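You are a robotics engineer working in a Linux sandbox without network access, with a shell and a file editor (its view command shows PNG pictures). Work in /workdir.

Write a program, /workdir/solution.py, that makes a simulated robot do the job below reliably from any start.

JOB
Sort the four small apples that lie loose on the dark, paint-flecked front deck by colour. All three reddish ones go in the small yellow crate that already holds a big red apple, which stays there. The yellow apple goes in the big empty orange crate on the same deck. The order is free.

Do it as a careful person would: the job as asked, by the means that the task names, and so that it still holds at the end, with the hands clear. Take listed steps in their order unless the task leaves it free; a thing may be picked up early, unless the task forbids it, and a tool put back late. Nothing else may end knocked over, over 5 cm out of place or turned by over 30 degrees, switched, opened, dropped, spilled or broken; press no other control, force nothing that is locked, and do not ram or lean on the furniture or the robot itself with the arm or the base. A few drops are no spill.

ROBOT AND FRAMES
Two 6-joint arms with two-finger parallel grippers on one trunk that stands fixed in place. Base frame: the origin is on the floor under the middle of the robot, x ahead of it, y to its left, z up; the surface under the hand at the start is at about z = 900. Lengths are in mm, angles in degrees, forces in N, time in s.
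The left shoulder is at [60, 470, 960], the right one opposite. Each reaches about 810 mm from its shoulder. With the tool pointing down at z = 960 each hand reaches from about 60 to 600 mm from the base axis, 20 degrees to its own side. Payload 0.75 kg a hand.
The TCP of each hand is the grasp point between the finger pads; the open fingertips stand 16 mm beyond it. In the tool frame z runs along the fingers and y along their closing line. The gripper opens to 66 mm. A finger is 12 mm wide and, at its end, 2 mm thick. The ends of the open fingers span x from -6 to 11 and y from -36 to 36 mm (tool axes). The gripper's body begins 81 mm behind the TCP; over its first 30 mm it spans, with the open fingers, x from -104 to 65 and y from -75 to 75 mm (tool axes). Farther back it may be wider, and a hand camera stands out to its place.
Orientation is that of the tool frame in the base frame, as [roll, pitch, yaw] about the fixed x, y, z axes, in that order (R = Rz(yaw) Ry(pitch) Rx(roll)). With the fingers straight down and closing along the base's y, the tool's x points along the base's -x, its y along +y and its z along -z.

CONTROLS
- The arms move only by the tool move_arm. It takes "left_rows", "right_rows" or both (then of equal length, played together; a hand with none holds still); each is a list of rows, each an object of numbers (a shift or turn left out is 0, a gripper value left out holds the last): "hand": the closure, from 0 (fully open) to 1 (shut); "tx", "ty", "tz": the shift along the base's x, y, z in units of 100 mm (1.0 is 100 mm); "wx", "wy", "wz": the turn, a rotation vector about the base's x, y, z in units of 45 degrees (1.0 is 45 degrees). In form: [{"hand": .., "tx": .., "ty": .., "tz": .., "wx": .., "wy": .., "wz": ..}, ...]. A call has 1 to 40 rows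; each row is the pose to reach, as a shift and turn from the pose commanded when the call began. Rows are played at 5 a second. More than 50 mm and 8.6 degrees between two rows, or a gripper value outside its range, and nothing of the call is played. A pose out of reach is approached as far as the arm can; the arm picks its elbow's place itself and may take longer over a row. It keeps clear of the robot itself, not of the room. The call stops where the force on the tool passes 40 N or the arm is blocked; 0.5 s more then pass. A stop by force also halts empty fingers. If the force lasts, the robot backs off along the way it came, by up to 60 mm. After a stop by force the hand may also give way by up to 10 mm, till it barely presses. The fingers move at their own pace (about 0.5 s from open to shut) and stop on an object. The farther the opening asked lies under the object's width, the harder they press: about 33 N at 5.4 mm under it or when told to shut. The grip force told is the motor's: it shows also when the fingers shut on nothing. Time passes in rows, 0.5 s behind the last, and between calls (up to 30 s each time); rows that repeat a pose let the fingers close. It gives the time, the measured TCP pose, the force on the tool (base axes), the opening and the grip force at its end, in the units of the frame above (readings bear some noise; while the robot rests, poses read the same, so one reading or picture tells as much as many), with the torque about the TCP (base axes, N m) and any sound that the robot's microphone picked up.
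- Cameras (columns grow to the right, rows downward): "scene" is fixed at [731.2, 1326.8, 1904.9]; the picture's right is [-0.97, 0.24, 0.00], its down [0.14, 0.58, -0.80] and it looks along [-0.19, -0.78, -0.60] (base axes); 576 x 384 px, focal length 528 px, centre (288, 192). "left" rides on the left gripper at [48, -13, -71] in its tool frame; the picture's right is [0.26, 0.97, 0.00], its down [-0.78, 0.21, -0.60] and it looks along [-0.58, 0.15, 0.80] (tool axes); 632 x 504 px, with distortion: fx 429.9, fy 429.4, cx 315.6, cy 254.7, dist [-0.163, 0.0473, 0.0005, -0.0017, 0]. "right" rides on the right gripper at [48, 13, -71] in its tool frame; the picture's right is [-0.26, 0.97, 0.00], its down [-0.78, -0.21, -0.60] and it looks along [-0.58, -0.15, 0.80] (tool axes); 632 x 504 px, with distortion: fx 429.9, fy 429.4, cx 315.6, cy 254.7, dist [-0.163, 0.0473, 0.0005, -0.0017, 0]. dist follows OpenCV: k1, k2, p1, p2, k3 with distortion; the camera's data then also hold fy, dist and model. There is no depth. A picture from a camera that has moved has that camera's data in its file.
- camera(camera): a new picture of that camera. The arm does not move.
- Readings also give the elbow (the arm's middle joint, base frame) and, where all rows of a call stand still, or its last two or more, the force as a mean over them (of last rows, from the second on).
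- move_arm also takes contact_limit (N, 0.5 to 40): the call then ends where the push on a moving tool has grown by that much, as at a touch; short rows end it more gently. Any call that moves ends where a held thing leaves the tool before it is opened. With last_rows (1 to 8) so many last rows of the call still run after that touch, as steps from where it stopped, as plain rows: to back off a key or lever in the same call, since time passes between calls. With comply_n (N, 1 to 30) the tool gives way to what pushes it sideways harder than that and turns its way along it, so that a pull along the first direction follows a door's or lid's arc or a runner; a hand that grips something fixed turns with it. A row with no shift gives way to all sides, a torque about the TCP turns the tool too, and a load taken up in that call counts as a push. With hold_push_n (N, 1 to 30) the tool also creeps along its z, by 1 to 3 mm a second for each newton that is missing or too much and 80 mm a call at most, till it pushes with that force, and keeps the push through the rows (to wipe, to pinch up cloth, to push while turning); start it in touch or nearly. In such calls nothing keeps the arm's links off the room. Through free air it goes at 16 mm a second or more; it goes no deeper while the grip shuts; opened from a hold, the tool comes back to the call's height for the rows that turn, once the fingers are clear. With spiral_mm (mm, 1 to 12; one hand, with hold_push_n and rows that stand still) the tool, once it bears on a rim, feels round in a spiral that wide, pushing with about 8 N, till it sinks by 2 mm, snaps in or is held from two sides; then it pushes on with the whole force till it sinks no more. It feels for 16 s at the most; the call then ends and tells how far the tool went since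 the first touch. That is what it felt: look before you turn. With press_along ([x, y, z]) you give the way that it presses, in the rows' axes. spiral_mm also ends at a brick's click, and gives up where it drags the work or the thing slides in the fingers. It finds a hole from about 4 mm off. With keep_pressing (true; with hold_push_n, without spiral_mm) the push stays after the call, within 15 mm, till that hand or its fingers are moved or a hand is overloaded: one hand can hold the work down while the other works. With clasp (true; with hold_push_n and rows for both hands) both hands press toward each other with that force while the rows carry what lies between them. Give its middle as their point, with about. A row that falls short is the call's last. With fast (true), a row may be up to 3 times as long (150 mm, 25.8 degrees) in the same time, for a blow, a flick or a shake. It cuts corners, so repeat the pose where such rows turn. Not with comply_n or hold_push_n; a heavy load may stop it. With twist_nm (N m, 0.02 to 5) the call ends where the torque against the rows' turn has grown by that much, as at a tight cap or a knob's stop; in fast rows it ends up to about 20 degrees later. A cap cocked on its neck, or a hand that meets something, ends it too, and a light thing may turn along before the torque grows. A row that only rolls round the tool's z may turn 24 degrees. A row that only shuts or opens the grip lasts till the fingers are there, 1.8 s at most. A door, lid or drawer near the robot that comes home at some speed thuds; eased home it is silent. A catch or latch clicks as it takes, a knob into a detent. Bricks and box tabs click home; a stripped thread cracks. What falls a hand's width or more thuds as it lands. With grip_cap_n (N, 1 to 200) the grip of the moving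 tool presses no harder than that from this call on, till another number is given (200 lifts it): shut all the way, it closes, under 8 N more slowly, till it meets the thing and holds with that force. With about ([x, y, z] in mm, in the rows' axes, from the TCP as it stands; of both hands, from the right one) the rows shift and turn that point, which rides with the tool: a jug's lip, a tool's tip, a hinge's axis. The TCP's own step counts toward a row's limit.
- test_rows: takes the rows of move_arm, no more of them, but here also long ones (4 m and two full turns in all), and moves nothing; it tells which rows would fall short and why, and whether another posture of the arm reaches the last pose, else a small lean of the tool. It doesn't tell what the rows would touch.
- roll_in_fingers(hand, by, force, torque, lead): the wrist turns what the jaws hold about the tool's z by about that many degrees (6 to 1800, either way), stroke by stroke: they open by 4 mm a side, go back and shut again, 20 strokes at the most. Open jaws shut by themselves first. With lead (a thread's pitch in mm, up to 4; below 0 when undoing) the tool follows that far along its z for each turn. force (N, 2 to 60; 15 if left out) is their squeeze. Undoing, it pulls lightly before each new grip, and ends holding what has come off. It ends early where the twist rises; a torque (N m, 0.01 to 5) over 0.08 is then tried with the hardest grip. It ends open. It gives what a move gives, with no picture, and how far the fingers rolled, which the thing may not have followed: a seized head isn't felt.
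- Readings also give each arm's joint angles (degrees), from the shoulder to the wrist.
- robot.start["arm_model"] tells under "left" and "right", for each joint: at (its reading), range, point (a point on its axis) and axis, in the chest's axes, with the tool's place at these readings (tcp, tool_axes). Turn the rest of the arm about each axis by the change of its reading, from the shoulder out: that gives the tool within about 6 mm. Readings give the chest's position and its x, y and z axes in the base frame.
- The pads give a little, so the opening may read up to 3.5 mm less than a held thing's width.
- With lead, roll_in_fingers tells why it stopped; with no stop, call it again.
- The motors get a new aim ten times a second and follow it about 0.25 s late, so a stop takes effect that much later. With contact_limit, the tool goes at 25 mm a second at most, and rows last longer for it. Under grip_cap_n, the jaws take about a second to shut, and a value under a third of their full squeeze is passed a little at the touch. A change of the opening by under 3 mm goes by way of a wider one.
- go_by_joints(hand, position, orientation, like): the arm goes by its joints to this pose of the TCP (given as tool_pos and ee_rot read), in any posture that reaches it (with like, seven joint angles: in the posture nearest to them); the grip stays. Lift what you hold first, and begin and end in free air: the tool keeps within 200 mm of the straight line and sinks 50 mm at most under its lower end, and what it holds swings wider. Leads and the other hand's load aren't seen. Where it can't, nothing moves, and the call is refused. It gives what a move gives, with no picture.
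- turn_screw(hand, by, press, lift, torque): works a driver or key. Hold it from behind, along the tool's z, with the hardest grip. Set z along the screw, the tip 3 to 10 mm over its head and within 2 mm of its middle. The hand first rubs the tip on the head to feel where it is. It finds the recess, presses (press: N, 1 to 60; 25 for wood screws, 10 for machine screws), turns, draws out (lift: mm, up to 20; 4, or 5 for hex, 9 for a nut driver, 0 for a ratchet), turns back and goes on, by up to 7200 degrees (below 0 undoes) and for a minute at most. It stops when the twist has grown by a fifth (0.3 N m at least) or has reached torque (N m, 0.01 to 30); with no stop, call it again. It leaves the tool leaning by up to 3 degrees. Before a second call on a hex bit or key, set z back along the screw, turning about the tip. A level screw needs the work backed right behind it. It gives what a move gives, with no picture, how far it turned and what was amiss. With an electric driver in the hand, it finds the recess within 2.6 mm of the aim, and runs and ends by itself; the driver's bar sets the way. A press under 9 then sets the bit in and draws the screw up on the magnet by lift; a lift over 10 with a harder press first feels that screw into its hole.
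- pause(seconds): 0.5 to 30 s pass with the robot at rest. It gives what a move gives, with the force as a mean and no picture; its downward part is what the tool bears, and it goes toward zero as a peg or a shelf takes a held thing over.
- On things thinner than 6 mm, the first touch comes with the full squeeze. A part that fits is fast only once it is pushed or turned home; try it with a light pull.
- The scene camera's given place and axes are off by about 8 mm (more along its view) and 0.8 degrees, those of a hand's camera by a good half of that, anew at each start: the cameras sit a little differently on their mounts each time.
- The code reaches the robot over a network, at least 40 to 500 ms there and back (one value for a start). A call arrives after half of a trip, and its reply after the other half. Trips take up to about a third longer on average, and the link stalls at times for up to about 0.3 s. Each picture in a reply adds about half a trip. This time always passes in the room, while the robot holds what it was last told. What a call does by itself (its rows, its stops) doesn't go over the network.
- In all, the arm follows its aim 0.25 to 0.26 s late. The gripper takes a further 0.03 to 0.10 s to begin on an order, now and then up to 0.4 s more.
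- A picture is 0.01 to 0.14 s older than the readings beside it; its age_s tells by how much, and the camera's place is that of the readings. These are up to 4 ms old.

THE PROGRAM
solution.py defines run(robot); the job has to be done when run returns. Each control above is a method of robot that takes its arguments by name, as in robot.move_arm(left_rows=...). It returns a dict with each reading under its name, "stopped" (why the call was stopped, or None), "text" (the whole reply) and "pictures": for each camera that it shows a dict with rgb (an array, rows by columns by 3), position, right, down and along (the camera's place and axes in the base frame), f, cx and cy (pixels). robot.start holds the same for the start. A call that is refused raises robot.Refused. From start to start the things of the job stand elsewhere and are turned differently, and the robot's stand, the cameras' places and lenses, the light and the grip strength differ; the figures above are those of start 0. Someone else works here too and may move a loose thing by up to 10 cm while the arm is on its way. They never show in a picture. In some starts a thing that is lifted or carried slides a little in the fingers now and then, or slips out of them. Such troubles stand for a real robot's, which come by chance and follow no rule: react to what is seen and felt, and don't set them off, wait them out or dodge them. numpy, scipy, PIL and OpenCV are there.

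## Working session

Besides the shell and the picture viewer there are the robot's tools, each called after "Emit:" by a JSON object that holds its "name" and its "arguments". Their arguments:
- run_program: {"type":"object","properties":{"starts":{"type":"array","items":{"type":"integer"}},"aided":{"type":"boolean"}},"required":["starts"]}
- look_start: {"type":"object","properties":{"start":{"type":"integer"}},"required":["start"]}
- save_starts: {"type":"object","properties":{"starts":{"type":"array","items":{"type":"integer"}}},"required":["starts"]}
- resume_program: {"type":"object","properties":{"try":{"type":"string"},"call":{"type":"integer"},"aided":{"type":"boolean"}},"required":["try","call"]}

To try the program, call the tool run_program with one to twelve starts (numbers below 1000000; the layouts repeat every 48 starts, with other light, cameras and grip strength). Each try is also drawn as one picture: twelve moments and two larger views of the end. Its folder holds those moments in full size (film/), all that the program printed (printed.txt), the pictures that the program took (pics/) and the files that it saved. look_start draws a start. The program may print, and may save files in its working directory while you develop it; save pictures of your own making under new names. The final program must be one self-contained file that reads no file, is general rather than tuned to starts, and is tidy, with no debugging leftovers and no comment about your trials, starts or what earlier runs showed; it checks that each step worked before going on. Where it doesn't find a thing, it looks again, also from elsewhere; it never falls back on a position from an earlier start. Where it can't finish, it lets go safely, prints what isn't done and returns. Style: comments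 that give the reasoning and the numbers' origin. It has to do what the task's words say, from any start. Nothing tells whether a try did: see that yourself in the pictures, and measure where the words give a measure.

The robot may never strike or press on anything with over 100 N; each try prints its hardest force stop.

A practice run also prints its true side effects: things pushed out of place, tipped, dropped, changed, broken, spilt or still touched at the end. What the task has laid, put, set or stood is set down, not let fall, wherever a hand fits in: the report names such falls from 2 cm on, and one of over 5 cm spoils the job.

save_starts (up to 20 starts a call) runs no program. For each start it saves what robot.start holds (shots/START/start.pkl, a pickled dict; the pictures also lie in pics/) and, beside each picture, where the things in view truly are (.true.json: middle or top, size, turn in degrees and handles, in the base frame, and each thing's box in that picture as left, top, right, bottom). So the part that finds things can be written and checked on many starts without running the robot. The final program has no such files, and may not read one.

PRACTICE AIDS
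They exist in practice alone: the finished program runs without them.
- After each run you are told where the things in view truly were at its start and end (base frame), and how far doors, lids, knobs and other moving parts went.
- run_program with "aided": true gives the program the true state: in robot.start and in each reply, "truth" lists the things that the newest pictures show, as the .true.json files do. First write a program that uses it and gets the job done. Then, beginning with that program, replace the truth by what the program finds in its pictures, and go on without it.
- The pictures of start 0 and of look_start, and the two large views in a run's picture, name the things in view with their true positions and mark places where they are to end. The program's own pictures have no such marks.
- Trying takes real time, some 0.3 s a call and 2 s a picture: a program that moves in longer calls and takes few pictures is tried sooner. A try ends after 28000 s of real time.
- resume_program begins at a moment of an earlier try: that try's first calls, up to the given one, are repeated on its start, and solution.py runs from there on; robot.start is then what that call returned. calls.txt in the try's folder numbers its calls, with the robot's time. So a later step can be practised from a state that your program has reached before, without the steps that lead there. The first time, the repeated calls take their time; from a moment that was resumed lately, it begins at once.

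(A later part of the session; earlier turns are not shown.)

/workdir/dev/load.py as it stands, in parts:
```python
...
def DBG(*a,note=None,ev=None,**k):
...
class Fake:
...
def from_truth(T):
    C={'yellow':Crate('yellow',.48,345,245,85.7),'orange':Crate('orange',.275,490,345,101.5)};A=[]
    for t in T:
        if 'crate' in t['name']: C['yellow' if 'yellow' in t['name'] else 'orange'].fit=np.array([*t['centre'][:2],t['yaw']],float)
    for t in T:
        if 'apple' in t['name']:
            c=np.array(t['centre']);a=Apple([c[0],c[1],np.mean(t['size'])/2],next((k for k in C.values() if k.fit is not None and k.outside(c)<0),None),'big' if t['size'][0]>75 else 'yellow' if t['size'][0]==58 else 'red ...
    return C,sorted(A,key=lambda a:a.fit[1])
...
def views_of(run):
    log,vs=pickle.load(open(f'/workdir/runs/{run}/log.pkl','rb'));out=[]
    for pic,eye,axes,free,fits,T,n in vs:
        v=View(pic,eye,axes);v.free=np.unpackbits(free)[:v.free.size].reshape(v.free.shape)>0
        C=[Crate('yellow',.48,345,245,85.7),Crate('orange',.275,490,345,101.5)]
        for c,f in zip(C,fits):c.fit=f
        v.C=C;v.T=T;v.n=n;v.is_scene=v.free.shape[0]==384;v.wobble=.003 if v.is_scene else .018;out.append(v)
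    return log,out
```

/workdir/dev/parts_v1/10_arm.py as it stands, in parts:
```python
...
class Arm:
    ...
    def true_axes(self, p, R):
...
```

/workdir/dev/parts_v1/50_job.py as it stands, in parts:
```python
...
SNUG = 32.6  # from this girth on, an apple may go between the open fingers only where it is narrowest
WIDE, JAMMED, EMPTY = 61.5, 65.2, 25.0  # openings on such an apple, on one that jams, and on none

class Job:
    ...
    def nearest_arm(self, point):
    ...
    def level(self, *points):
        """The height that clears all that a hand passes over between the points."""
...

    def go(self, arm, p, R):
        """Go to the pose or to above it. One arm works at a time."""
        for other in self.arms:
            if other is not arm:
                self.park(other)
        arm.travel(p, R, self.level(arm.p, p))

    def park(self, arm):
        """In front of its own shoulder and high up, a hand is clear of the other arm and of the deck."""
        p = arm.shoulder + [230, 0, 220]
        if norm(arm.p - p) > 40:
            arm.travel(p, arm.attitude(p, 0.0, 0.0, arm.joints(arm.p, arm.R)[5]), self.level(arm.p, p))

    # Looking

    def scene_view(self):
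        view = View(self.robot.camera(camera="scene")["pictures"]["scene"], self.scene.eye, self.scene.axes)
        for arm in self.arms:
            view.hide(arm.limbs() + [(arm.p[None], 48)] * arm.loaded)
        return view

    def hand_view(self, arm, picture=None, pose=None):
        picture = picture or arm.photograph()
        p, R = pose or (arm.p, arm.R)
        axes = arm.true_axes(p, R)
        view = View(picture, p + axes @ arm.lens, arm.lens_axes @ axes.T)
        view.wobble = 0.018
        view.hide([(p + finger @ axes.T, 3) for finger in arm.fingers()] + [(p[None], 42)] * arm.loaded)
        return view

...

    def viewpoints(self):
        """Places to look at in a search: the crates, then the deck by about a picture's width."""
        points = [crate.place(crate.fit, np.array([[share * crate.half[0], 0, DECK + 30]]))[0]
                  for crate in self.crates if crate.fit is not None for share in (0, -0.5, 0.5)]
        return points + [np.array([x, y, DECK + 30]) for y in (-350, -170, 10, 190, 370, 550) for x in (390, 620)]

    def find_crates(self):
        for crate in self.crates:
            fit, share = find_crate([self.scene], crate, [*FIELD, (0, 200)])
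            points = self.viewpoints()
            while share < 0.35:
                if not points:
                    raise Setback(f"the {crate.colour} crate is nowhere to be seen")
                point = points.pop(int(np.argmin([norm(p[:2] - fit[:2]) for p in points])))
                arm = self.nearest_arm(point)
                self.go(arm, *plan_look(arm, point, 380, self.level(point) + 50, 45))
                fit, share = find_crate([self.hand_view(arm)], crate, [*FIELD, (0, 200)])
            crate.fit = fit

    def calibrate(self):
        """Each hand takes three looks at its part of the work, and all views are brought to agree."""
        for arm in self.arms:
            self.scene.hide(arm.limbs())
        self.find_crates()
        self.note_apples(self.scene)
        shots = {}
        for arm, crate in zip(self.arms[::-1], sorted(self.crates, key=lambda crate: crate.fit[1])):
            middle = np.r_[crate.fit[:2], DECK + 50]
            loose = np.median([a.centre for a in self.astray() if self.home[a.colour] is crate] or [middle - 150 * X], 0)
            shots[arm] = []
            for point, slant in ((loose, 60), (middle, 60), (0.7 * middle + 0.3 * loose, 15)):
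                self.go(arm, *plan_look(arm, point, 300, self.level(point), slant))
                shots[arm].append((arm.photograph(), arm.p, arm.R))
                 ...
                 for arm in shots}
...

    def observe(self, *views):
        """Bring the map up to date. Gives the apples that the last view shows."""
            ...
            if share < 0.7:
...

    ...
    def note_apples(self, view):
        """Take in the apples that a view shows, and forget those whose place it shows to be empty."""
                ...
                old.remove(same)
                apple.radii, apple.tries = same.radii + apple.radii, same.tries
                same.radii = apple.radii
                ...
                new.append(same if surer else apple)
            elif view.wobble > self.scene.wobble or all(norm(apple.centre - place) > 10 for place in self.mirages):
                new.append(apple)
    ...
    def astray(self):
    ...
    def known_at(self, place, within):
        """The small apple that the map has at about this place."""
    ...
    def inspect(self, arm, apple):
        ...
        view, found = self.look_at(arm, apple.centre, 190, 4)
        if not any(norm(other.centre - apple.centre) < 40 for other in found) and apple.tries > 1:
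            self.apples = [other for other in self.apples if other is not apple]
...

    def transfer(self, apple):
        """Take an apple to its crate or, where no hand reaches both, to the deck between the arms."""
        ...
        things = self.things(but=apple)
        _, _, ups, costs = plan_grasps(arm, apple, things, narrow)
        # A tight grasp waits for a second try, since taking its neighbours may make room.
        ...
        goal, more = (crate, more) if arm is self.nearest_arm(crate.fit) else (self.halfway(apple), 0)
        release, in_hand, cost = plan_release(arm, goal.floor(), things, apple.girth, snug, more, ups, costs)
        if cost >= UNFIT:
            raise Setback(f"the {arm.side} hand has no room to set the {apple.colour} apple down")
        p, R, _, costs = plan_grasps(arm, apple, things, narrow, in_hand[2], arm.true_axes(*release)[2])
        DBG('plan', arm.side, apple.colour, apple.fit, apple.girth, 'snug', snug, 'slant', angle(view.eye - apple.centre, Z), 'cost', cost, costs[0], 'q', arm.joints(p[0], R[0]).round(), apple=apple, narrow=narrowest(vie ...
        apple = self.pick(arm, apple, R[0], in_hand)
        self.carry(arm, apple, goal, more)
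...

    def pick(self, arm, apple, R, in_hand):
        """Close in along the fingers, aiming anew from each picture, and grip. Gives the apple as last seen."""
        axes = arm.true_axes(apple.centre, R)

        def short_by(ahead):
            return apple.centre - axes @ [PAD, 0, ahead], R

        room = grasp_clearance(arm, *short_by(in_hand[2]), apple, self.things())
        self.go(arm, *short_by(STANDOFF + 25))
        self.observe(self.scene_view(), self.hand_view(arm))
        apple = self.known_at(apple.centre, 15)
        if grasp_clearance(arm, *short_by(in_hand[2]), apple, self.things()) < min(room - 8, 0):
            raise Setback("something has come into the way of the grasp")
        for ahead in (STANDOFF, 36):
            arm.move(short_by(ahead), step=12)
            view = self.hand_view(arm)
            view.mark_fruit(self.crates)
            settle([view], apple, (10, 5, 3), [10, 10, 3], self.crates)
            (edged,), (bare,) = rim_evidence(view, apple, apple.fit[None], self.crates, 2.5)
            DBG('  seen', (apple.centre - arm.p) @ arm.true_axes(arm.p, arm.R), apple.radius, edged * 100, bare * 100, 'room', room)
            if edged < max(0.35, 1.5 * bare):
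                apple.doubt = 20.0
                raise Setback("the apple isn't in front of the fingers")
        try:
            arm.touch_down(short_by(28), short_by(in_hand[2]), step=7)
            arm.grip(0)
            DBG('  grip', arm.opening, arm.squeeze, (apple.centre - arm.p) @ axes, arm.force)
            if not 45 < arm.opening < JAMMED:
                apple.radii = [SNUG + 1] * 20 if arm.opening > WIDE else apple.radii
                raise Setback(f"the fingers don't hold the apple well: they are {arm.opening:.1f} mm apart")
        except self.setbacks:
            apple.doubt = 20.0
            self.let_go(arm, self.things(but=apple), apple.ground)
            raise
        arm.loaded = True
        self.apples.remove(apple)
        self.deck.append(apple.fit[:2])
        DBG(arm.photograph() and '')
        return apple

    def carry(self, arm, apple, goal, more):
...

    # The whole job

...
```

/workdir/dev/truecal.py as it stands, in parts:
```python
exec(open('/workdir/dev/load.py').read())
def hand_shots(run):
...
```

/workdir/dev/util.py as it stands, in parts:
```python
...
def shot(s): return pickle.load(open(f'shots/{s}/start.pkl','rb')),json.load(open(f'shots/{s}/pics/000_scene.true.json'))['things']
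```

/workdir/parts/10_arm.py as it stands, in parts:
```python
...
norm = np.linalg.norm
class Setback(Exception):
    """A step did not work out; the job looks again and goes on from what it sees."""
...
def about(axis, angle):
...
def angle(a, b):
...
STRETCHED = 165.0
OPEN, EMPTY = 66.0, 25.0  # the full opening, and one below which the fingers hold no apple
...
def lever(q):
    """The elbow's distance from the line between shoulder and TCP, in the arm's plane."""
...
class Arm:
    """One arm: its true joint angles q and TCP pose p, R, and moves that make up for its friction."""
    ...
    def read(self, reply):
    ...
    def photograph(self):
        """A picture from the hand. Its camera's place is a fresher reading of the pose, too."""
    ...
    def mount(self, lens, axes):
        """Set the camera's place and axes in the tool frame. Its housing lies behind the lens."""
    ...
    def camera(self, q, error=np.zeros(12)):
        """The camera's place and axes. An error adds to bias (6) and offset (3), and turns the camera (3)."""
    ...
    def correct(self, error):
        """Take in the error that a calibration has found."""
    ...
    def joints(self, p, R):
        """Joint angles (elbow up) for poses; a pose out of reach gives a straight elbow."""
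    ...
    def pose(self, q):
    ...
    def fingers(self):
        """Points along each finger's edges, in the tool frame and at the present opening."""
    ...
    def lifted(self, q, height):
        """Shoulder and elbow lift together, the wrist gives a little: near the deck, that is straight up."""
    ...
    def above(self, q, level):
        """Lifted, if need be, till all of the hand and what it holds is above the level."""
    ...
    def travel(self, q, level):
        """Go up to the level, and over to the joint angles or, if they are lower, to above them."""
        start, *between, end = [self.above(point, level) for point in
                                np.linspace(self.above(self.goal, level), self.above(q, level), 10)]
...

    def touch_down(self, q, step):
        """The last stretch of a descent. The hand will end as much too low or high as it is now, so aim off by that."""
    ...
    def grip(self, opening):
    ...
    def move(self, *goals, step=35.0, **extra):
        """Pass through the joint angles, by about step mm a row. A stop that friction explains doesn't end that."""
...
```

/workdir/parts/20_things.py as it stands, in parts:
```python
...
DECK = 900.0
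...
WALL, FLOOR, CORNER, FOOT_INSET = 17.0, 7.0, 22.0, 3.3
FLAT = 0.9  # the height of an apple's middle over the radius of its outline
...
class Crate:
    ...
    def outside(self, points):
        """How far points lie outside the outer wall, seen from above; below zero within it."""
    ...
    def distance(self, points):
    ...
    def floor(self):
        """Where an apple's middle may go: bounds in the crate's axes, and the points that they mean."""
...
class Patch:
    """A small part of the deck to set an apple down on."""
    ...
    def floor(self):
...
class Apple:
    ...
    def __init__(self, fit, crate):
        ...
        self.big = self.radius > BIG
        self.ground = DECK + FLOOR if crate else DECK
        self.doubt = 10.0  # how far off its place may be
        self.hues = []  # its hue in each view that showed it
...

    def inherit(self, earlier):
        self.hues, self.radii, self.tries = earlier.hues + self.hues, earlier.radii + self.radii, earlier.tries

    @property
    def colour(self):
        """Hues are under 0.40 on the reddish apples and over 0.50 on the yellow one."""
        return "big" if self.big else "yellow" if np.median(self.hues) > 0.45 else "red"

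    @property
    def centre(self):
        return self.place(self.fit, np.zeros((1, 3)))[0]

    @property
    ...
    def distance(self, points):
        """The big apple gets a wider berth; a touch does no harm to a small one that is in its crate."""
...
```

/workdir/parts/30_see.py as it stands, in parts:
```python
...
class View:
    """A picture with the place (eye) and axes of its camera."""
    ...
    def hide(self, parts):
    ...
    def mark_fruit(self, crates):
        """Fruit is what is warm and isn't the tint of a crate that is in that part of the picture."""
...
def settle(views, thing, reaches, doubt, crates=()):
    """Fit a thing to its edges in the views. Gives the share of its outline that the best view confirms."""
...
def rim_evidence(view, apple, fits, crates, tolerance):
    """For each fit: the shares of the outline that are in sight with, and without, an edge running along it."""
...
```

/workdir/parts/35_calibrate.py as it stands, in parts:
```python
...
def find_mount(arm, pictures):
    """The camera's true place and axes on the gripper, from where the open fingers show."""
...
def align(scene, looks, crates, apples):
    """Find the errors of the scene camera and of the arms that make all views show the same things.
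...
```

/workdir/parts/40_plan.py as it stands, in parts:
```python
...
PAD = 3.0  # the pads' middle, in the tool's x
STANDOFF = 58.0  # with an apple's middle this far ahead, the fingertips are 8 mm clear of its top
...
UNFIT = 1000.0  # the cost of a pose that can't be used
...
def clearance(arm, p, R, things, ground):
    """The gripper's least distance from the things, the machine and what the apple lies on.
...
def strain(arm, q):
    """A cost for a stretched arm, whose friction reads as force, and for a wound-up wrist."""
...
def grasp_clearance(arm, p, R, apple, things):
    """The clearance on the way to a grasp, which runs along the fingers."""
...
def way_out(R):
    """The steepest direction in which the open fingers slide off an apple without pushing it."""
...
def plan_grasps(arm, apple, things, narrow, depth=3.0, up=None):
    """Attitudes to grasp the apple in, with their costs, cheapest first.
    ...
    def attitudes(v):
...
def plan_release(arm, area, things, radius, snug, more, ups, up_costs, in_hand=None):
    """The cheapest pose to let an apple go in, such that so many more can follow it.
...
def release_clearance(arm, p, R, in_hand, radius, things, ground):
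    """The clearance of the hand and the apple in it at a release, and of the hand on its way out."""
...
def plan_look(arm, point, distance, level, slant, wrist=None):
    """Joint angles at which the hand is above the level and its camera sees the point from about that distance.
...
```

```bash
cd /workdir && cat > dev/sub.py <<'E'
def sub(f,pairs):
    s=open(f).read()
    for a,b in pairs:
        assert s.count(a)==1,(f,a,s.count(a))
        s=s.replace(a,b)
    open(f,'w').write(s)
def between(f,a,b,new):
    s=open(f).read();assert s.count(a)==1,(a,s.count(a));i=s.index(a);j=s.index(b,i+1)
    open(f,'w').write(s[:i]+new+s[j:])
E
python - <<'E'
exec(open('dev/sub.py').read())
between('parts/10_arm.py','        start, *between, end =','    def touch_down','''        way = [self.above(point, level) for point in np.linspace(self.above(self.goal, level), self.above(q, level), 10)]
        # Back from a stretch it goes over a ridge, so that shoulder and elbow first both lift, then both sink.
        bent = next((number for number, point in enumerate(way) if lever(point) > STRETCHED), -1)
        if way[bent][1] < way[0][1] and way[bent][2] > way[0][2]:
            ridge = (way[0] + way[bent]) / 2
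            ridge[1:3] = way[bent][1] - 2, way[0][2] - 2
            way[1:bent] = [ridge]
        self.move(*way)

''')
sub('parts/20_things.py',[('''    def inherit(self, earlier):
        self.hues, self.radii, self.tries = earlier.hues + self.hues, earlier.radii + self.radii, earlier.tries
''','''    def inherit(self, earlier):
        """Take over what is known of the apple seen about here before, unless that looked quite different."""
        alike = self.colour == earlier.colour or abs(np.median(self.hues) - np.median(earlier.hues)) < 0.2
        if alike and self.big == earlier.big:
            self.hues, self.radii, self.tries = earlier.hues + self.hues, earlier.radii + self.radii, earlier.tries
            if earlier.doubt < self.doubt and norm(earlier.centre - self.centre) < 2 * self.doubt:
                self.fit, self.crate, self.doubt = earlier.fit, earlier.crate, earlier.doubt

    @property
    def ground(self):
        return DECK + FLOOR if self.crate else DECK
'''),('''        self.ground = DECK + FLOOR if crate else DECK
''','')])
f='parts/50_job.py'
sub(f,[('WIDE, JAMMED, EMPTY = 61.5, 65.2, 25.0  # openings on such an apple, on one that jams, and on none','WIDE, JAMMED = 61.5, 65.2  # the least openings on such an apple, and on one that jams\nPARKED = [0, -18, 84, 0, 114]  # in front of its own shoulder and high up, a hand is clear of everything')])
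between(f,'    def go(self','    # Looking','''    def go(self, arm, q):
        """Go to the joint angles or to above them. One arm works at a time."""
        for other in self.arms:
            if other is not arm:
                self.park(other)
        arm.travel(q, self.level(arm.p, arm.pose(q)[0]))

    def park(self, arm):
        q = np.r_[PARKED, arm.goal[5]]
        if norm(arm.goal - q) > 5:
            arm.travel(q, self.level(arm.p, arm.pose(q)[0]))

''')
between(f,'    def hand_view','    def viewpoints','''    def hand_view(self, arm, picture=None, q=None):
        if picture is None:
            picture, q = arm.photograph(), arm.q
        p, R = arm.pose(q)
        view = View(picture, *arm.camera(q))
        view.wobble = 0.014
        view.hide([(p + finger @ R.T, 3) for finger in arm.fingers()] + [(p[None], 42)] * arm.loaded)
        return view

    def look_at(self, arm, point, distance=280, slant=20):
        self.go(arm, plan_look(arm, point, distance, self.level(point), slant))
        view = self.hand_view(arm)
        return view, self.observe(view)

''')
sub(f,[('self.go(arm, *plan_look(arm, point, 380','self.go(arm, plan_look(arm, point, 380')])
between(f,'    def calibrate','    def observe','''    def survey(self, arm, crate):
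        """Pictures of the crate and its loose apples, from wrist postures that tell the joints' errors apart."""
        middle = np.r_[crate.fit[:2], DECK + 50]
        loose = np.median([a.centre for a in self.astray() if self.home[a.colour] is crate] or [middle - 150 * X], 0)
        near, far = sorted((middle, loose), key=lambda point: norm(point - arm.shoulder))
        shots = []
        for point, wrist in ((near, (0, 100)), (middle, (-45, 55)), (far, (0, 30)), (middle, (45, 55))):
            self.go(arm, plan_look(arm, point, 300, self.level(point) + 15, 40, wrist))
            shots.append((arm.photograph(), arm.q))
        arm.mount(*find_mount(arm, [picture for picture, _ in shots]))
        return shots

    def calibrate(self):
        """Find the crates, let each hand look at its part of the work, and bring all views to agree."""
        for arm in self.arms:
            self.park(arm)
        self.scene, self.apples = self.scene_view(), []
        self.find_crates()
        self.note_apples(self.scene)
        shots = {arm: self.survey(arm, crate)
                 for arm, crate in zip(self.arms[::-1], sorted(self.crates, key=lambda crate: crate.fit[1]))}
        before = np.array([crate.fit for crate in self.crates])
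        self.observe(self.scene_view())
        if np.abs(before - [crate.fit for crate in self.crates]).max() > 5:
            raise Setback("a crate was moved while the hands were looking")
        looks = {arm: [(self.hand_view(arm, picture, q), q) for picture, q in shots[arm]] for arm in shots}
        self.scene, errors = align(self.scene, looks, self.crates, self.apples)
        DBG('calib', *errors.values(), [c.fit for c in self.crates], crates=self.crates)
        for arm, error in errors.items():
            arm.correct(error)
            for picture, q in shots[arm]:
                self.note_apples(self.hand_view(arm, picture, q + error[:6]))
        self.deck = [crate.fit[:2] for crate in self.crates]

''')
between(f,'''                apple.radii, apple.tries = same.radii''','            elif view.wobble','''                apple.inherit(same)
                new.append(apple)
''')
between(f,'''        if not any(norm(other.centre - apple.centre) < 40 for other in found) and''','    def transfer','''        for seen in found:
            if norm(seen.centre - apple.centre) < 40:
                if seen.colour != apple.colour or seen not in self.astray():
                    raise Setback("a closer look doesn't show the same apple")
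                return seen, view
        if apple.tries > 1 or apple not in self.apples:
            self.apples = [other for other in self.apples if other is not apple]
            self.mirages.append(apple.centre)
        raise Setback("the apple isn't where it was")

''')
sub(f,[('_, _, ups, costs = plan_grasps','attitudes, costs = plan_grasps'),('snug, more, ups, costs)','snug, more, attitudes[:, 2], costs)'),
('p, R, _, costs = plan_grasps(arm, apple, things, narrow, in_hand[2], arm.true_axes(*release)[2])','attitudes, costs = plan_grasps(arm, apple, things, narrow, in_hand[2], release[1][2])'),
('arm.joints(p[0], R[0]).round()','arm.joints(apple.centre, attitudes[0]).round()'),('self.pick(arm, apple, R[0], in_hand)','self.pick(arm, apple, attitudes[0], in_hand)')])
between(f,'    def pick(','    # The whole job','''    def pick(self, arm, apple, R, in_hand):
        """Close in along the fingers, aiming anew from each picture, and grip. Gives the apple as last seen."""
        def short_by(ahead):
            return arm.joints(apple.centre - R @ [PAD, 0, ahead], R)

        def room():
            return grasp_clearance(arm, apple.centre - R @ in_hand, R, apple, self.things())

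        planned = room()
        self.go(arm, short_by(STANDOFF + 25))
        self.observe(self.scene_view(), self.hand_view(arm))
        apple = self.known_at(apple.centre, 15)
        if room() < min(planned - 8, 0):
            raise Setback("something has come into the way of the grasp")
        for ahead in (STANDOFF, 36):
            arm.move(short_by(ahead), step=12)
            view = self.hand_view(arm)
            view.mark_fruit(self.crates)
            settle([view], apple, (10, 5, 3), [10, 10, 3], self.crates)
            (edged,), (bare,) = rim_evidence(view, apple, apple.fit[None], self.crates, 2.5)
            DBG('  seen', (apple.centre - arm.p) @ arm.R, apple.radius, edged * 100, bare * 100, 'room', planned, 'off', arm.p - arm.pose(arm.goal)[0])
            if edged < max(0.35, 1.5 * bare):
                apple.doubt = 20.0
                raise Setback("the apple isn't in front of the fingers")
        try:
            arm.move(short_by(28), step=7)
            arm.touch_down(short_by(in_hand[2]), step=7)
            arm.grip(0)
            DBG('  grip', arm.opening, (apple.centre - arm.p) @ arm.R - in_hand, arm.force)
            if not 45 < arm.opening < JAMMED:
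                apple.radii = [SNUG + 1] * 20 if arm.opening > WIDE else apple.radii
                raise Setback(f"the fingers don't hold the apple well: they are {arm.opening:.1f} mm apart")
        except self.setbacks:
            apple.doubt = 20.0
            self.let_go(arm, self.things(but=apple), apple.ground)
            raise
        arm.loaded = True
        self.apples.remove(apple)
        self.deck.append(apple.fit[:2])
        DBG('  held', arm.photograph() and '', held=apple.centre, crate=self.home[apple.colour])
        return apple

    def carry(self, arm, apple, goal, more):
        """Put the held apple down at the goal or, if that keeps failing, back where it lay."""
        up, snug = arm.R[2], arm.opening > WIDE
        in_hand = (apple.centre - arm.p) @ arm.R * [1, 0, 1]  # the fingers have centred it between them
        for place in [goal] * 4 + [apple.crate or Patch(apple.centre)] * 3:
            try:
                self.lower(arm, apple, place, snug, more * (place is goal), up, in_hand)
                break
            except self.setbacks as setback:
                print(setback)
                DBG('SETBACK', setback, arm.p, arm.force, arm.opening)
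                arm.grip(0)
                if arm.opening < EMPTY:
                    self.look_for_fallen(arm, apple)
                    raise Setback(f"the {apple.colour} apple slipped out of the fingers") from setback
        things = self.things()
        apple.fit = np.r_[(arm.p + arm.R @ in_hand)[:2], apple.girth]
        apple.crate, apple.doubt = place if place in self.crates else None, 10.0
        self.apples.append(apple)
        self.let_go(arm, things, apple.ground)
        self.look_at(arm, np.r_[(apple.fit + (apple.crate or apple).fit)[:2] / 2, apple.centre[2]])

    def lower(self, arm, apple, place, snug, more, up, in_hand):
        """Carry the apple over the place, see that it is still free, and lower the apple onto it."""
        (p, R), _, cost = plan_release(arm, place.floor(), self.things(), apple.girth, snug, more, up[None], 0, in_hand)
        if cost >= UNFIT:
            raise Setback(f"the {arm.side} hand has no room to set the {apple.colour} apple down")
        q, spot = arm.joints(p, R), p + R @ in_hand

        def room():
            return release_clearance(arm, p, R, in_hand, apple.girth, self.things(), DECK)

        planned = room()
        arm.move(arm.lifted(arm.goal, 30), step=10)
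        self.go(arm, q)
        self.observe(self.scene_view(), self.hand_view(arm))
        DBG('  put', cost, 'gap', planned, room(), 'spot', spot, 'tip', angle(R[2], up), 'lean', angle(R[2], -Z), 'q', q.round(), lever(q), arm.opening)
        if room() < min(planned - 4, 5) or any((c.outside(spot) < 0) != (c is place) for c in self.crates):
            raise Setback("the place for the apple isn't as it was")
        arm.move(arm.lifted(q, 20), step=15)
        DBG('  hover', arm.p - arm.pose(arm.goal)[0])
        arm.touch_down(arm.lifted(q, -1), step=5)
        DBG('  down', arm.photograph() and '', arm.p - p, arm.force, arm.opening, held=arm.p + arm.R @ in_hand, crate=self.home[apple.colour])
        if arm.opening < EMPTY:
            raise Setback("the fingers are empty")

    def let_go(self, arm, things, ground):
        """Open and slide the fingers off the apple; one that jams between them is twisted loose."""
        down, width = arm.goal, arm.opening
        for twist in (0, 25, 45, 65):
            if twist:
                arm.grip(0)
                arm.move(arm.lifted(down, -2), step=6)
            arm.grip(OPEN)
            arm.loaded = False
            if twist:
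                turned = max((down + np.eye(6)[5] * spin for spin in (twist, -twist)),
                             key=lambda q: clearance(arm, *arm.pose(q), things, ground) - strain(arm, q))
                arm.move(arm.lifted(turned, -6), step=3)
            out = 40 * way_out(arm.R)
            p, R = arm.pose(arm.lifted(arm.goal, out[2]))
            arm.move(arm.joints(p + out * [1, 1, 0], R), step=8)
            if width < WIDE:
                return
            # Only an apple that has come along keeps the fingers from closing this little.
            arm.grip(WIDE - 4)
            DBG('  loose?', arm.opening)
            if arm.opening < WIDE - 1:
                arm.grip(OPEN)
                return
        raise Setback("the apple is jammed between the fingers")

    def look_for_fallen(self, arm, apple):
        below = np.r_[arm.p[:2], DECK + 30]
        arm.loaded = False
        arm.move(arm.above(arm.goal, self.level(arm.p)))
        arm.grip(OPEN)
        self.robot.pause(seconds=3)  # it may still be rolling
        self.look_at(arm, below)
        crate = np.r_[self.home[apple.colour].fit[:2], DECK + 30]
        self.look_at(self.nearest_arm(crate), crate)

''')
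sub('dev/load.py',[("""None),'big' if t['size'][0]>75 else 'yellow' if t['size'][0]==58 else 'red');a.t=t""","""None));a.hues=[.6 if t['size'][0]==58 else .2];a.t=t"""),('else .018','else .014')])
E
cat > dev/plantest.py <<'E'
exec(open('/workdir/dev/load.py').read())
for s in map(int,sys.argv[1:]):
    d,T=shot(s);C,A=from_truth(T);arms={h:Arm(Fake(d),h) for h in('left','right')};print('start',s,C['yellow'].fit,C['orange'].fit)
    for a in A:a.fit[2]+=1
    todo=[a for a in A if a.colour=='yellow']+sorted([a for a in A if a.colour=='red'],key=lambda a:a.radius)
    for a,more in zip(todo,(0,2,1,0)):
        t0=time.time();arm=arms['left' if a.colour=='yellow' else 'right'];cr=C['orange' if a.colour=='yellow' else 'yellow'];A.remove(a);th=[*C.values()]+A
        snug=a.radius>SNUG;n=about(Z,a.t['yaw']+63.)[:,0] if snug else None
        G,cs=plan_grasps(arm,a,th,n);(p,R),held,c=plan_release(arm,cr.floor(),th,a.radius,snug,more,G[:,2],cs)
        G,cs=plan_grasps(arm,a,th,n,held[2],R[2]);G=G[0];g=a.centre-G@held
        (p,R),held,c=plan_release(arm,cr.floor(),th,a.radius,snug,more,G[2][None],0,held)
        spot=p+R@held;q=arm.joints(p,R);qg=arm.joints(g,G)
        print('  r%.0f grasp c%4.1f gap %2.0f lean %2.0f h %3.0f| place c%4.1f gap %2.0f/%2.0f lean %2.0f h %3.0f depth %.0f short %2.0f tip %2.0f'%(a.radius*2,cs[0],grasp_clearance(arm,g,G,a,th),angle(G[2],-Z),lever(qg),c,clearance(arm,p,R,th,907),min(t.distance(spot) for t in th)-a.radius,angle(R[2],-Z),lever(q),held[2],spot[2]-907-FLAT*a.radius,angle(R[2],G[2])),q.round().astype(int),'up',arm.pose(arm.lifted(q,40))[0]-p,'pathgap %.0f'%min(clearance(arm,*arm.pose(arm.lifted(q,z)),th,907) for z in range(0,130,10)),'%.0fs'%(time.time()-t0))
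        a.fit[:2]=spot[:2];a.crate=cr;A.append(a)
E
(python dev/plantest.py 0 1 2 3 4 5 6 7 8 9 > /tmp/p0.txt 2>&1 & python dev/plantest.py 10 11 12 13 14 15 16 17 18 19 > /tmp/p1.txt 2>&1; wait); cat /tmp/p0.txt /tmp/p1.txt
```

```text
start 0 [ 685. -170.   90.] [557. 407. -53.]
  r60 grasp c 0.5 gap 16 lean 22 h 178| place c 0.0 gap 16/48 lean 22 h 259 depth 1 short  0 tip  0 [ 2 23 84  0 50  0] up [ 0.1  0.  40. ] pathgap 16 12s
  r62 grasp c 0.9 gap 15 lean 18 h 215| place c 0.6 gap 14/27 lean 17 h 170 depth -0 short  0 tip  1 [  24   47   42   -8   76 -156] up [-0.8 -0.5 40. ] pathgap 14 14s
  r63 grasp c 2.0 gap 19 lean 40 h 296| place c 1.5 gap 15/37 lean 50 h 142 depth 1 short  0 tip 10 [26 53 42 -7 35 13] up [-0.2 -0.5 40. ] pathgap 15 13s
  r68 grasp c 0.9 gap 21 lean 23 h 234| place c 3.0 gap 11/14 lean 26 h 157 depth 3 short  0 tip  6 [  30   50   38   -7   67 -150] up [-1.  -0.7 40. ] pathgap 11 13s
start 1 [ 729. -170.   90.] [ 646.  463. -179.]
  r60 grasp c 0.5 gap 16 lean 22 h 179| place c 0.0 gap 16/72 lean 22 h 282 depth 1 short  0 tip  0 [ 5 15 98  0 45  1] up [ 0.5  0.  40. ] pathgap 16 9s
  r62 grasp c 2.4 gap 17 lean 46 h 247| place c 4.8 gap 12/27 lean 54 h 114 depth 0 short  0 tip  8 [24 59 33 -5 35  4] up [-0.3 -0.4 40. ] pathgap 11 13s
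  r63 grasp c 0.6 gap 18 lean 23 h 231| place c18.1 gap  7/14 lean 37 h 121 depth 1 short 11 tip 53 [20 56 28 24 67 14] up [-2.1 -0.2 39.9] pathgap 7 11s
  r68 grasp c 0.8 gap 22 lean 25 h 225| place c 4.9 gap  9/ 9 lean 29 h 141 depth 4 short  2 tip  4 [  21   53   33   -5   65 -169] up [-1.3 -0.6 39.9] pathgap 9 14s
start 2 [ 610. -170.   90.] [635. 339. 173.]
  r60 grasp c 0.2 gap 16 lean  7 h 213| place c 0.0 gap 16/66 lean  7 h 255 depth 0 short  0 tip  0 [-7 25 79  0 69  2] up [-0.2  0.  40. ] pathgap 16 12s
  r62 grasp c 0.2 gap 16 lean  3 h 219| place c 0.0 gap 16/17 lean  2 h 189 depth 1 short  0 tip  1 [27 43 47 -2 89 23] up [-1.  -0.5 39.9] pathgap 16 13s
  r63 grasp c 0.3 gap 17 lean 18 h 303| place c 0.0 gap 16/14 lean 20 h 181 depth 0 short  0 tip  2 [28 45 47  3 69 -6] up [-0.9 -0.4 40. ] pathgap 16 12s
  r68 grasp c 0.5 gap 20 lean 20 h 264| place c 0.8 gap 14/23 lean 21 h 170 depth 1 short  0 tip  4 [  39   47   42  -10   73 -141] up [-0.8 -0.9 40. ] pathgap 14 12s
start 3 [ 661. -170.   90.] [624. 315.   3.]
  r60 grasp c 0.7 gap 15 lean 10 h 201| place c 0.0 gap 16/118 lean 10 h 193 depth 1 short -0 tip  1 [-18  42  50  -1  98   1] up [-1.   0.3 39.9] pathgap 16 12s
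  r62 grasp c 0.4 gap 17 lean 12 h 210| place c 0.3 gap 16/26 lean 13 h 183 depth 1 short  0 tip  2 [  23   44   46   -4   77 -158] up [-0.9 -0.4 40. ] pathgap 16 16s
  r63 grasp c 1.2 gap 17 lean 40 h 302| place c 0.3 gap 17/37 lean 45 h 157 depth -0 short  0 tip  5 [ 28  50  46 -10  40  18] up [-0.2 -0.5 40. ] pathgap 17 16s
  r68 grasp c 0.6 gap 20 lean 20 h 250| place c 1.2 gap 13/15 lean 23 h 169 depth 1 short  0 tip  4 [  32   47   42   -9   69 -147] up [-0.9 -0.7 40. ] pathgap 13 12s
start 4 [ 722. -198.   55.] [663. 356.  71.]
  r60 grasp c 0.5 gap 16 lean 22 h 180| place c 0.0 gap 16/91 lean 22 h 215 depth 0 short  0 tip  0 [-3 36 62 -1 60  1] up [-0.4  0.  40. ] pathgap 16 12s
  r62 grasp c 2.1 gap 17 lean 40 h 215| place c 2.9 gap  9/35 lean 47 h 146 depth 1 short  0 tip  8 [ 25  52  43 -19  41  34] up [-0.1 -0.9 40. ] pathgap 9 15s
  r63 grasp c 4.0 gap 19 lean  1 h 283| place c11.4 gap  9/ 7 lean 40 h 135 depth 4 short  6 tip 40 [23 54 34 18 56 58] up [-1.5 -0.  39.9] pathgap 9 15s
  r68 grasp c 0.7 gap 21 lean 21 h 286| place c 2.7 gap 11/ 8 lean 25 h 152 depth 2 short  0 tip  4 [  26   51   36  -17   74 -135] up [-1.1 -0.9 39.9] pathgap 10 11s
start 5 [ 646. -222.   28.] [622. 347. 136.]
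  r60 grasp c 0.4 gap 16 lean 16 h 194| place c 0.0 gap 16/76 lean 16 h 259 depth 0 short  0 tip  0 [-15  23  83   0  58   0] up [ 0. -0. 40.] pathgap 16 9s
  r62 grasp c 0.1 gap 17 lean  0 h 254| place c 0.1 gap 16/22 lean  2 h 185 depth 0 short  0 tip  2 [26 44 46  0 88 86] up [-1.  -0.5 39.9] pathgap 15 15s
  r63 grasp c 0.3 gap 19 lean 19 h 306| place c 0.6 gap 15/22 lean 22 h 171 depth 4 short  0 tip  3 [21 47 43 -4 68  2] up [-1.1 -0.5 40. ] pathgap 15 17s
  r68 grasp c 1.4 gap 21 lean 36 h 305| place c 1.0 gap 15/35 lean 43 h 150 depth 1 short  0 tip  7 [ 22  51  42  21  48 -35] up [-1.1  0.4 40. ] pathgap 15 14s
start 6 [ 729. -227.   71.] [480. 249. -10.]
  r60 grasp c 1.1 gap 16 lean 36 h 160| place c 0.0 gap 16/62 lean 36 h 277 depth 1 short  0 tip  0 [-33  16 100   0  28   2] up [ 0.7 -0.5 40. ] pathgap 16 12s
  r62 grasp c 3.2 gap 17 lean 47 h 241| place c 1.1 gap 13/41 lean 49 h 147 depth 4 short  0 tip  2 [20 52 44  1 35  9] up [-0.4 -0.1 40. ] pathgap 12 13s
  r63 grasp c 3.0 gap 16 lean 17 h 292| place c 9.5 gap  5/ 9 lean 35 h 142 depth 5 short  0 tip 21 [19 53 35 20 63 30] up [-1.4  0.  39.9] pathgap 5 14s
  r68 grasp c 0.5 gap 19 lean 20 h 276| place c 1.2 gap 13/19 lean 22 h 157 depth 0 short  0 tip  2 [  21   50   37  -14   76 -138] up [-1.1 -0.6 39.9] pathgap 13 11s
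start 7 [ 600. -161.   90.] [612. 305. -10.]
  r60 grasp c 0.3 gap 16 lean 10 h 207| place c 0.0 gap 16/112 lean 10 h 255 depth 0 short  0 tip  0 [-16  25  79   0  65   0] up [-0.1  0.  40. ] pathgap 16 13s
  r62 grasp c 0.1 gap 17 lean  2 h 221| place c 0.0 gap 16/23 lean  2 h 189 depth 0 short  0 tip  0 [26 43 48 -1 87 17] up [-1.  -0.5 39.9] pathgap 16 15s
  r63 grasp c 0.2 gap 17 lean 16 h 302| place c 0.1 gap 16/17 lean 18 h 180 depth 0 short  0 tip  2 [ 29  45  46   5  72 -24] up [-0.9 -0.4 40. ] pathgap 16 15s
  r68 grasp c 1.0 gap 21 lean 32 h 291| place c 0.4 gap 15/28 lean 35 h 163 depth 2 short  0 tip  4 [ 33  48  44  12  55 -24] up [-1.  -0.2 40. ] pathgap 15 13s
start 8 [ 633. -220.   90.] [ 571.  394. -158.]
  r60 grasp c 0.6 gap 16 lean 25 h 177| place c 0.0 gap 16/86 lean 25 h 298 depth 0 short -0 tip  0 [-18   5 112   0  38   0] up [ 0.9 -0.3 40. ] pathgap 16 12s
  r62 grasp c 0.0 gap 17 lean  0 h 247| place c 0.0 gap 17/17 lean  0 h 190 depth 0 short  0 tip  0 [19 43 48  0 89 17] up [-1.  -0.4 39.9] pathgap 17 13s
  r63 grasp c 0.4 gap 16 lean 17 h 299| place c 0.1 gap 16/15 lean 17 h 179 depth -1 short  0 tip  0 [ 21  45  45   7  74 -25] up [-1.  -0.2 40. ] pathgap 16 16s
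  r68 grasp c 0.5 gap 21 lean 20 h 285| place c 0.5 gap 15/27 lean 22 h 177 depth 2 short  0 tip  2 [  35   45   45  -11   70 -145] up [-0.8 -0.8 40. ] pathgap 15 14s
start 9 [683. -96.  33.] [ 624.  473. -100.]
  r60 grasp c 0.2 gap 16 lean  0 h 247| place c 0.0 gap 16/88 lean  0 h 216 depth 0 short  0 tip  0 [-11  37  60   0  84   0] up [-0.7  0.1 40. ] pathgap 16 12s
  r62 grasp c 3.0 gap 16 lean 44 h 255| place c 5.5 gap 12/64 lean 59 h 117 depth -0 short  0 tip 16 [ 33  58  37 -17  27   6] up [ 0.3 -0.8 40. ] pathgap 12 14s
  r63 grasp c 1.2 gap 19 lean 34 h 301| place c 2.6 gap 12/26 lean 40 h 147 depth 6 short  0 tip  6 [ 29  52  39  24  57 -47] up [-1.4  0.  39.9] pathgap 11 14s
  r68 grasp c 4.1 gap 17 lean 11 h 223| place c10.0 gap  7/10 lean 17 h 151 depth 3 short  9 tip  7 [32 50 33  9 82 -3] up [-2.  -1.2 39.9] pathgap 7 14s
start 10 [ 644. -174.   90.] [602. 374. -72.]
  r60 grasp c 0.4 gap 16 lean 15 h 195| place c 0.0 gap 16/80 lean 15 h 235 depth 0 short  0 tip  0 [-19  31  70   0  64  -2] up [-0.3  0.1 40. ] pathgap 16 13s
  r62 grasp c 0.1 gap 17 lean  5 h 218| place c 0.3 gap 15/13 lean  4 h 175 depth 1 short  0 tip  1 [23 46 42  1 88 23] up [-1.2 -0.5 39.9] pathgap 15 15s
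  r63 grasp c 0.7 gap 17 lean 32 h 302| place c 0.9 gap 15/53 lean 41 h 155 depth -1 short  0 tip  9 [31 50 43  4 46 -5] up [-0.5 -0.1 40. ] pathgap 15 16s
  r68 grasp c 0.5 gap 17 lean 21 h 275| place c 0.7 gap 15/17 lean 26 h 165 depth 4 short  0 tip  5 [ 24  48  42  12  68 -30] up [-1.4 -0.3 39.9] pathgap 15 14s
start 11 [ 692. -120.   90.] [664. 383.   0.]
  r60 grasp c 0.3 gap 16 lean 10 h 209| place c 0.0 gap 16/108 lean 10 h 246 depth 0 short  0 tip  0 [-8 28 75  0 67  2] up [-0.3  0.  40. ] pathgap 16 12s
  r62 grasp c 2.3 gap 18 lean 46 h 230| place c 2.0 gap 12/31 lean 52 h 136 depth 0 short  0 tip  7 [29 54 41 -8 33 15] up [-0.1 -0.4 40. ] pathgap 11 14s
  r63 grasp c 0.4 gap 19 lean 21 h 236| place c 3.0 gap  9/25 lean 23 h 161 depth 3 short  0 tip  2 [  27   49   39   -8   70 -153] up [-0.9 -0.7 40. ] pathgap 9 11s
  r68 grasp c 7.1 gap 17 lean 19 h 214| place c16.9 gap  6/ 7 lean 30 h 138 depth 3 short 10 tip 15 [  30   53   32    4   66 -155] up [-1.7 -0.9 39.9] pathgap 6 13s
start 12 [ 672. -281.   77.] [472. 365. 172.]
  r60 grasp c 0.3 gap 16 lean 13 h 201| place c 0.0 gap 16/64 lean 13 h 305 depth 0 short -0 tip  0 [-26  -3 119   0  50   1] up [ 0.8 -0.4 40. ] pathgap 16 9s
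  r62 grasp c 0.0 gap 17 lean  1 h 248| place c 0.0 gap 16/15 lean  2 h 187 depth 1 short  0 tip  1 [14 44 47  0 88 29] up [-1.1 -0.3 39.9] pathgap 16 14s
  r63 grasp c 0.6 gap 17 lean 24 h 300| place c 0.3 gap 15/29 lean 23 h 174 depth 2 short  0 tip  2 [16 46 45  3 66 -5] up [-1.  -0.2 40. ] pathgap 15 13s
  r68 grasp c 0.5 gap 18 lean 17 h 252| place c 1.9 gap 13/14 lean 20 h 161 depth 3 short  0 tip  5 [  26   49   38   -9   75 -139] up [-1.2 -0.8 39.9] pathgap 13 12s
start 13 [ 675. -106.   56.] [634. 393. 169.]
  r60 grasp c 0.2 gap 16 lean  0 h 231| place c 0.0 gap 16/93 lean  0 h 216 depth 0 short  0 tip  0 [-11  37  59   0  84   1] up [-0.7  0.1 40. ] pathgap 16 13s
  r62 grasp c 3.9 gap 18 lean 53 h 224| place c 1.9 gap 13/50 lean 51 h 140 depth 5 short  0 tip  5 [ 29  53  42  13  35 -33] up [-0.7  0.3 40. ] pathgap 13 15s
  r63 grasp c 1.7 gap 17 lean 21 h 246| place c 7.8 gap  7/10 lean 35 h 153 depth 7 short  0 tip 21 [  34   50   40    4   55 -120] up [-0.9 -0.5 40. ] pathgap 7 15s
  r68 grasp c 1.7 gap 22 lean 16 h 267| place c 5.0 gap  7/11 lean 22 h 153 depth 4 short  0 tip  7 [  34   51   35  -12   76 -134] up [-1.1 -1.  39.9] pathgap 7 11s
start 14 [ 651. -170.   90.] [537. 405. -20.]
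  r60 grasp c 0.4 gap 16 lean 18 h 189| place c 0.0 gap 16/83 lean 18 h 207 depth 0 short -0 tip  0 [-12  39  58  -1  66   2] up [-0.6  0.1 40. ] pathgap 16 10s
  r62 grasp c 0.2 gap 18 lean 11 h 219| place c 0.3 gap 18/27 lean 11 h 186 depth 2 short  0 tip  0 [  24   44   47   -4   79 -154] up [-0.9 -0.5 40. ] pathgap 18 14s
  r63 grasp c 1.0 gap 17 lean 38 h 305| place c 0.3 gap 17/35 lean 41 h 155 depth -1 short  0 tip  3 [ 29  50  43 -12  47  20] up [-0.3 -0.7 40. ] pathgap 17 14s
  r68 grasp c 0.6 gap 18 lean 20 h 277| place c 0.7 gap 15/14 lean 21 h 166 depth 2 short  0 tip  1 [  33   48   40  -10   74 -146] up [-1.  -0.8 39.9] pathgap 15 12s
start 15 [ 710. -120.   90.] [518. 360.   2.]
  r60 grasp c 0.8 gap 15 lean  8 h 201| place c 0.0 gap 16/84 lean  8 h 274 depth 1 short  0 tip  1 [-9 19 89 -1 80  3] up [ 0.1 -0.  40. ] pathgap 16 12s
  r62 grasp c 2.7 gap 18 lean 49 h 220| place c 5.1 gap  8/29 lean 54 h 121 depth 1 short  0 tip  7 [28 57 37 -2 32 11] up [-0.3 -0.2 40. ] pathgap 7 17s
  r63 grasp c 4.0 gap 18 lean  1 h 226| place c15.0 gap  6/13 lean 38 h 123 depth 5 short  7 tip 38 [24 56 29 23 64 18] up [-1.9 -0.3 39.9] pathgap 6 14s
  r68 grasp c 1.0 gap 18 lean 29 h 264| place c 8.8 gap  7/ 6 lean 31 h 139 depth -1 short  7 tip  4 [  25   53   33   -4   63 -167] up [-1.2 -0.7 39.9] pathgap 7 13s
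start 16 [ 623. -270.   90.] [585. 398.  -2.]
  r60 grasp c 0.8 gap 16 lean 31 h 172| place c 0.0 gap 16/90 lean 31 h 280 depth 0 short  0 tip  0 [ -4  15 100   0  34   0] up [ 0.8 -0.1 40. ] pathgap 16 9s
  r62 grasp c 0.1 gap 17 lean  0 h 253| place c 0.0 gap 17/22 lean  0 h 198 depth -0 short  0 tip  0 [14 41 51  0 88 -2] up [-0.9 -0.2 40. ] pathgap 17 13s
  r63 grasp c 0.0 gap 19 lean  2 h 298| place c 0.1 gap 17/17 lean  2 h 190 depth 2 short  0 tip  1 [23 43 48  1 87 18] up [-1.1 -0.5 39.9] pathgap 17 14s
  r68 grasp c 3.9 gap 13 lean 40 h 263| place c 0.0 gap 16/33 lean 40 h 194 depth 0 short  0 tip  0 [26 41 59 -1 40  4] up [-0.3 -0.2 40. ] pathgap 16 13s
start 17 [ 624. -153.   80.] [ 501.  366. -163.]
  r60 grasp c 0.3 gap 16 lean 10 h 208| place c 0.0 gap 16/124 lean 10 h 288 depth 0 short -0 tip  0 [-15  12 100   0  59   0] up [ 0.4 -0.1 40. ] pathgap 16 13s
  r62 grasp c 0.0 gap 17 lean  1 h 245| place c 0.1 gap 16/14 lean  2 h 192 depth 1 short -0 tip  1 [27 42 49 -1 87 37] up [-1.  -0.5 39.9] pathgap 16 13s
  r63 grasp c 0.3 gap 16 lean 16 h 304| place c 0.5 gap 15/19 lean 19 h 165 depth -0 short -0 tip  5 [ 28  48  40   6  73 -10] up [-1.  -0.4 40. ] pathgap 15 13s
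  r68 grasp c 1.2 gap 22 lean 33 h 297| place c 1.3 gap 13/11 lean 38 h 154 depth 3 short -0 tip  5 [ 31  50  41   8  52 -18] up [-1.  -0.3 40. ] pathgap 13 13s
start 18 [ 600. -143.   90.] [626. 320. 174.]
  r60 grasp c 0.2 gap 16 lean  2 h 222| place c 0.0 gap 16/68 lean  2 h 243 depth 0 short -0 tip  0 [-10  29  72   0  76  -2] up [-0.3  0.1 40. ] pathgap 16 13s
  r62 grasp c 0.2 gap 16 lean  8 h 211| place c 0.1 gap 16/19 lean  8 h 184 depth -0 short  0 tip  1 [29 44 46 -6 85 54] up [-0.9 -0.6 39.9] pathgap 16 16s
  r63 grasp c 0.4 gap 16 lean 19 h 304| place c 0.1 gap 16/14 lean 21 h 176 depth -1 short  0 tip  2 [ 30  46  45   8  69 -23] up [-0.9 -0.3 40. ] pathgap 16 17s
  r68 grasp c 1.6 gap 22 lean 37 h 275| place c 0.5 gap 15/21 lean 41 h 155 depth 2 short  0 tip  4 [ 36  50  43   9  46 -15] up [-0.8 -0.2 40. ] pathgap 15 15s
start 19 [634. -20.  49.] [518. 483. 170.]
  r60 grasp c 0.2 gap 16 lean  0 h 273| place c 0.0 gap 16/76 lean  0 h 254 depth 0 short  0 tip  0 [ 8 26 78  0 76  1] up [-0.2 -0.  40. ] pathgap 16 12s
  r62 grasp c 3.9 gap 15 lean 47 h 254| place c 4.9 gap 10/62 lean 61 h 124 depth 1 short  0 tip 15 [ 39  56  41  -4  22 -12] up [ 0.1 -0.2 40. ] pathgap 10 13s
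  r63 grasp c 1.2 gap 19 lean 39 h 306| place c 4.7 gap 11/ 9 lean 35 h 139 depth 5 short  0 tip 15 [ 37  53  34   9  59 -47] up [-1.1 -0.5 40. ] pathgap 11 12s
  r68 grasp c 1.5 gap 22 lean 14 h 247| place c 8.5 gap  6/ 6 lean 21 h 176 depth 4 short  6 tip  7 [ 37  45  45  10  72 165] up [-1.4 -0.8 39.9] pathgap 6 14s
```

```bash
cd /workdir && (python dev/dettest.py 009_start4 009_start9 009_start13 009_start19 > /tmp/d0.txt 2>&1 & python -m cProfile -s tottime dev/plantest.py 1 | head -25; python dev/dettest.py 008_start2 009_start1 009_start6 009_start11 009_start15 scenes > /tmp/d1.txt 2>&1; wait); cat /tmp/d0.txt /tmp/d1.txt
```

```text
start 1 [ 729. -170.   90.] [ 646.  463. -179.]
  r60 grasp c 0.5 gap 16 lean 22 h 179| place c 0.0 gap 16/72 lean 22 h 282 depth 1 short  0 tip  0 [ 5 15 98  0 45  1] up [ 0.5  0.  40. ] pathgap 16 10s
  r62 grasp c 2.4 gap 17 lean 46 h 247| place c 4.8 gap 12/27 lean 54 h 114 depth 0 short  0 tip  8 [24 59 33 -5 35  4] up [-0.3 -0.4 40. ] pathgap 11 13s
  r63 grasp c 0.6 gap 18 lean 23 h 231| place c18.1 gap  7/14 lean 37 h 121 depth 1 short 11 tip 53 [20 56 28 24 67 14] up [-2.1 -0.2 39.9] pathgap 7 13s
  r68 grasp c 0.8 gap 22 lean 25 h 225| place c 4.9 gap  9/ 9 lean 29 h 141 depth 4 short  2 tip  4 [  21   53   33   -5   65 -169] up [-1.3 -0.6 39.9] pathgap 9 13s
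         703260 function calls (686893 primitive calls) in 49.770 seconds

   Ordered by: internal time

   ncalls  tottime  percall  cumtime  percall filename:lineno(function)
     3892   12.926    0.003   12.926    0.003 {method 'reduce' of 'numpy.ufunc' objects}
     1361    7.830    0.006    7.830    0.006 20_things.py:20(corner_distance)
      685    7.256    0.011   11.538    0.017 20_things.py:47(outside)
      420    4.531    0.011    4.537    0.011 10_arm.py:201(gripper_points)
     1346    4.053    0.003   15.156    0.011 20_things.py:135(distance)
     2204    3.755    0.002   12.073    0.005 _linalg.py:2623(norm)
      416    1.506    0.004   40.544    0.097 40_plan.py:17(clearance)
      152    1.204    0.008    2.441    0.016 10_arm.py:39(angle)
      224    0.966    0.004    0.966    0.004 {method 'argsort' of 'numpy.ndarray' objects}
      676    0.907    0.001   16.119    0.024 20_things.py:52(distance)
       84    0.669    0.008    3.068    0.037 40_plan.py:40(tipping)
     3124    0.452    0.000    0.466    0.000 10_arm.py:21(turn)
        8    0.363    0.045   23.967    2.996 40_plan.py:85(plan_release)
       60    0.351    0.006   23.658    0.394 40_plan.py:49(grasp_clearance)
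      182    0.246    0.001    0.513    0.003 10_arm.py:161(joints)
Still running in the background as job /tmp/bash_jobs.1000/d763baaa303c (pid 3242).
```

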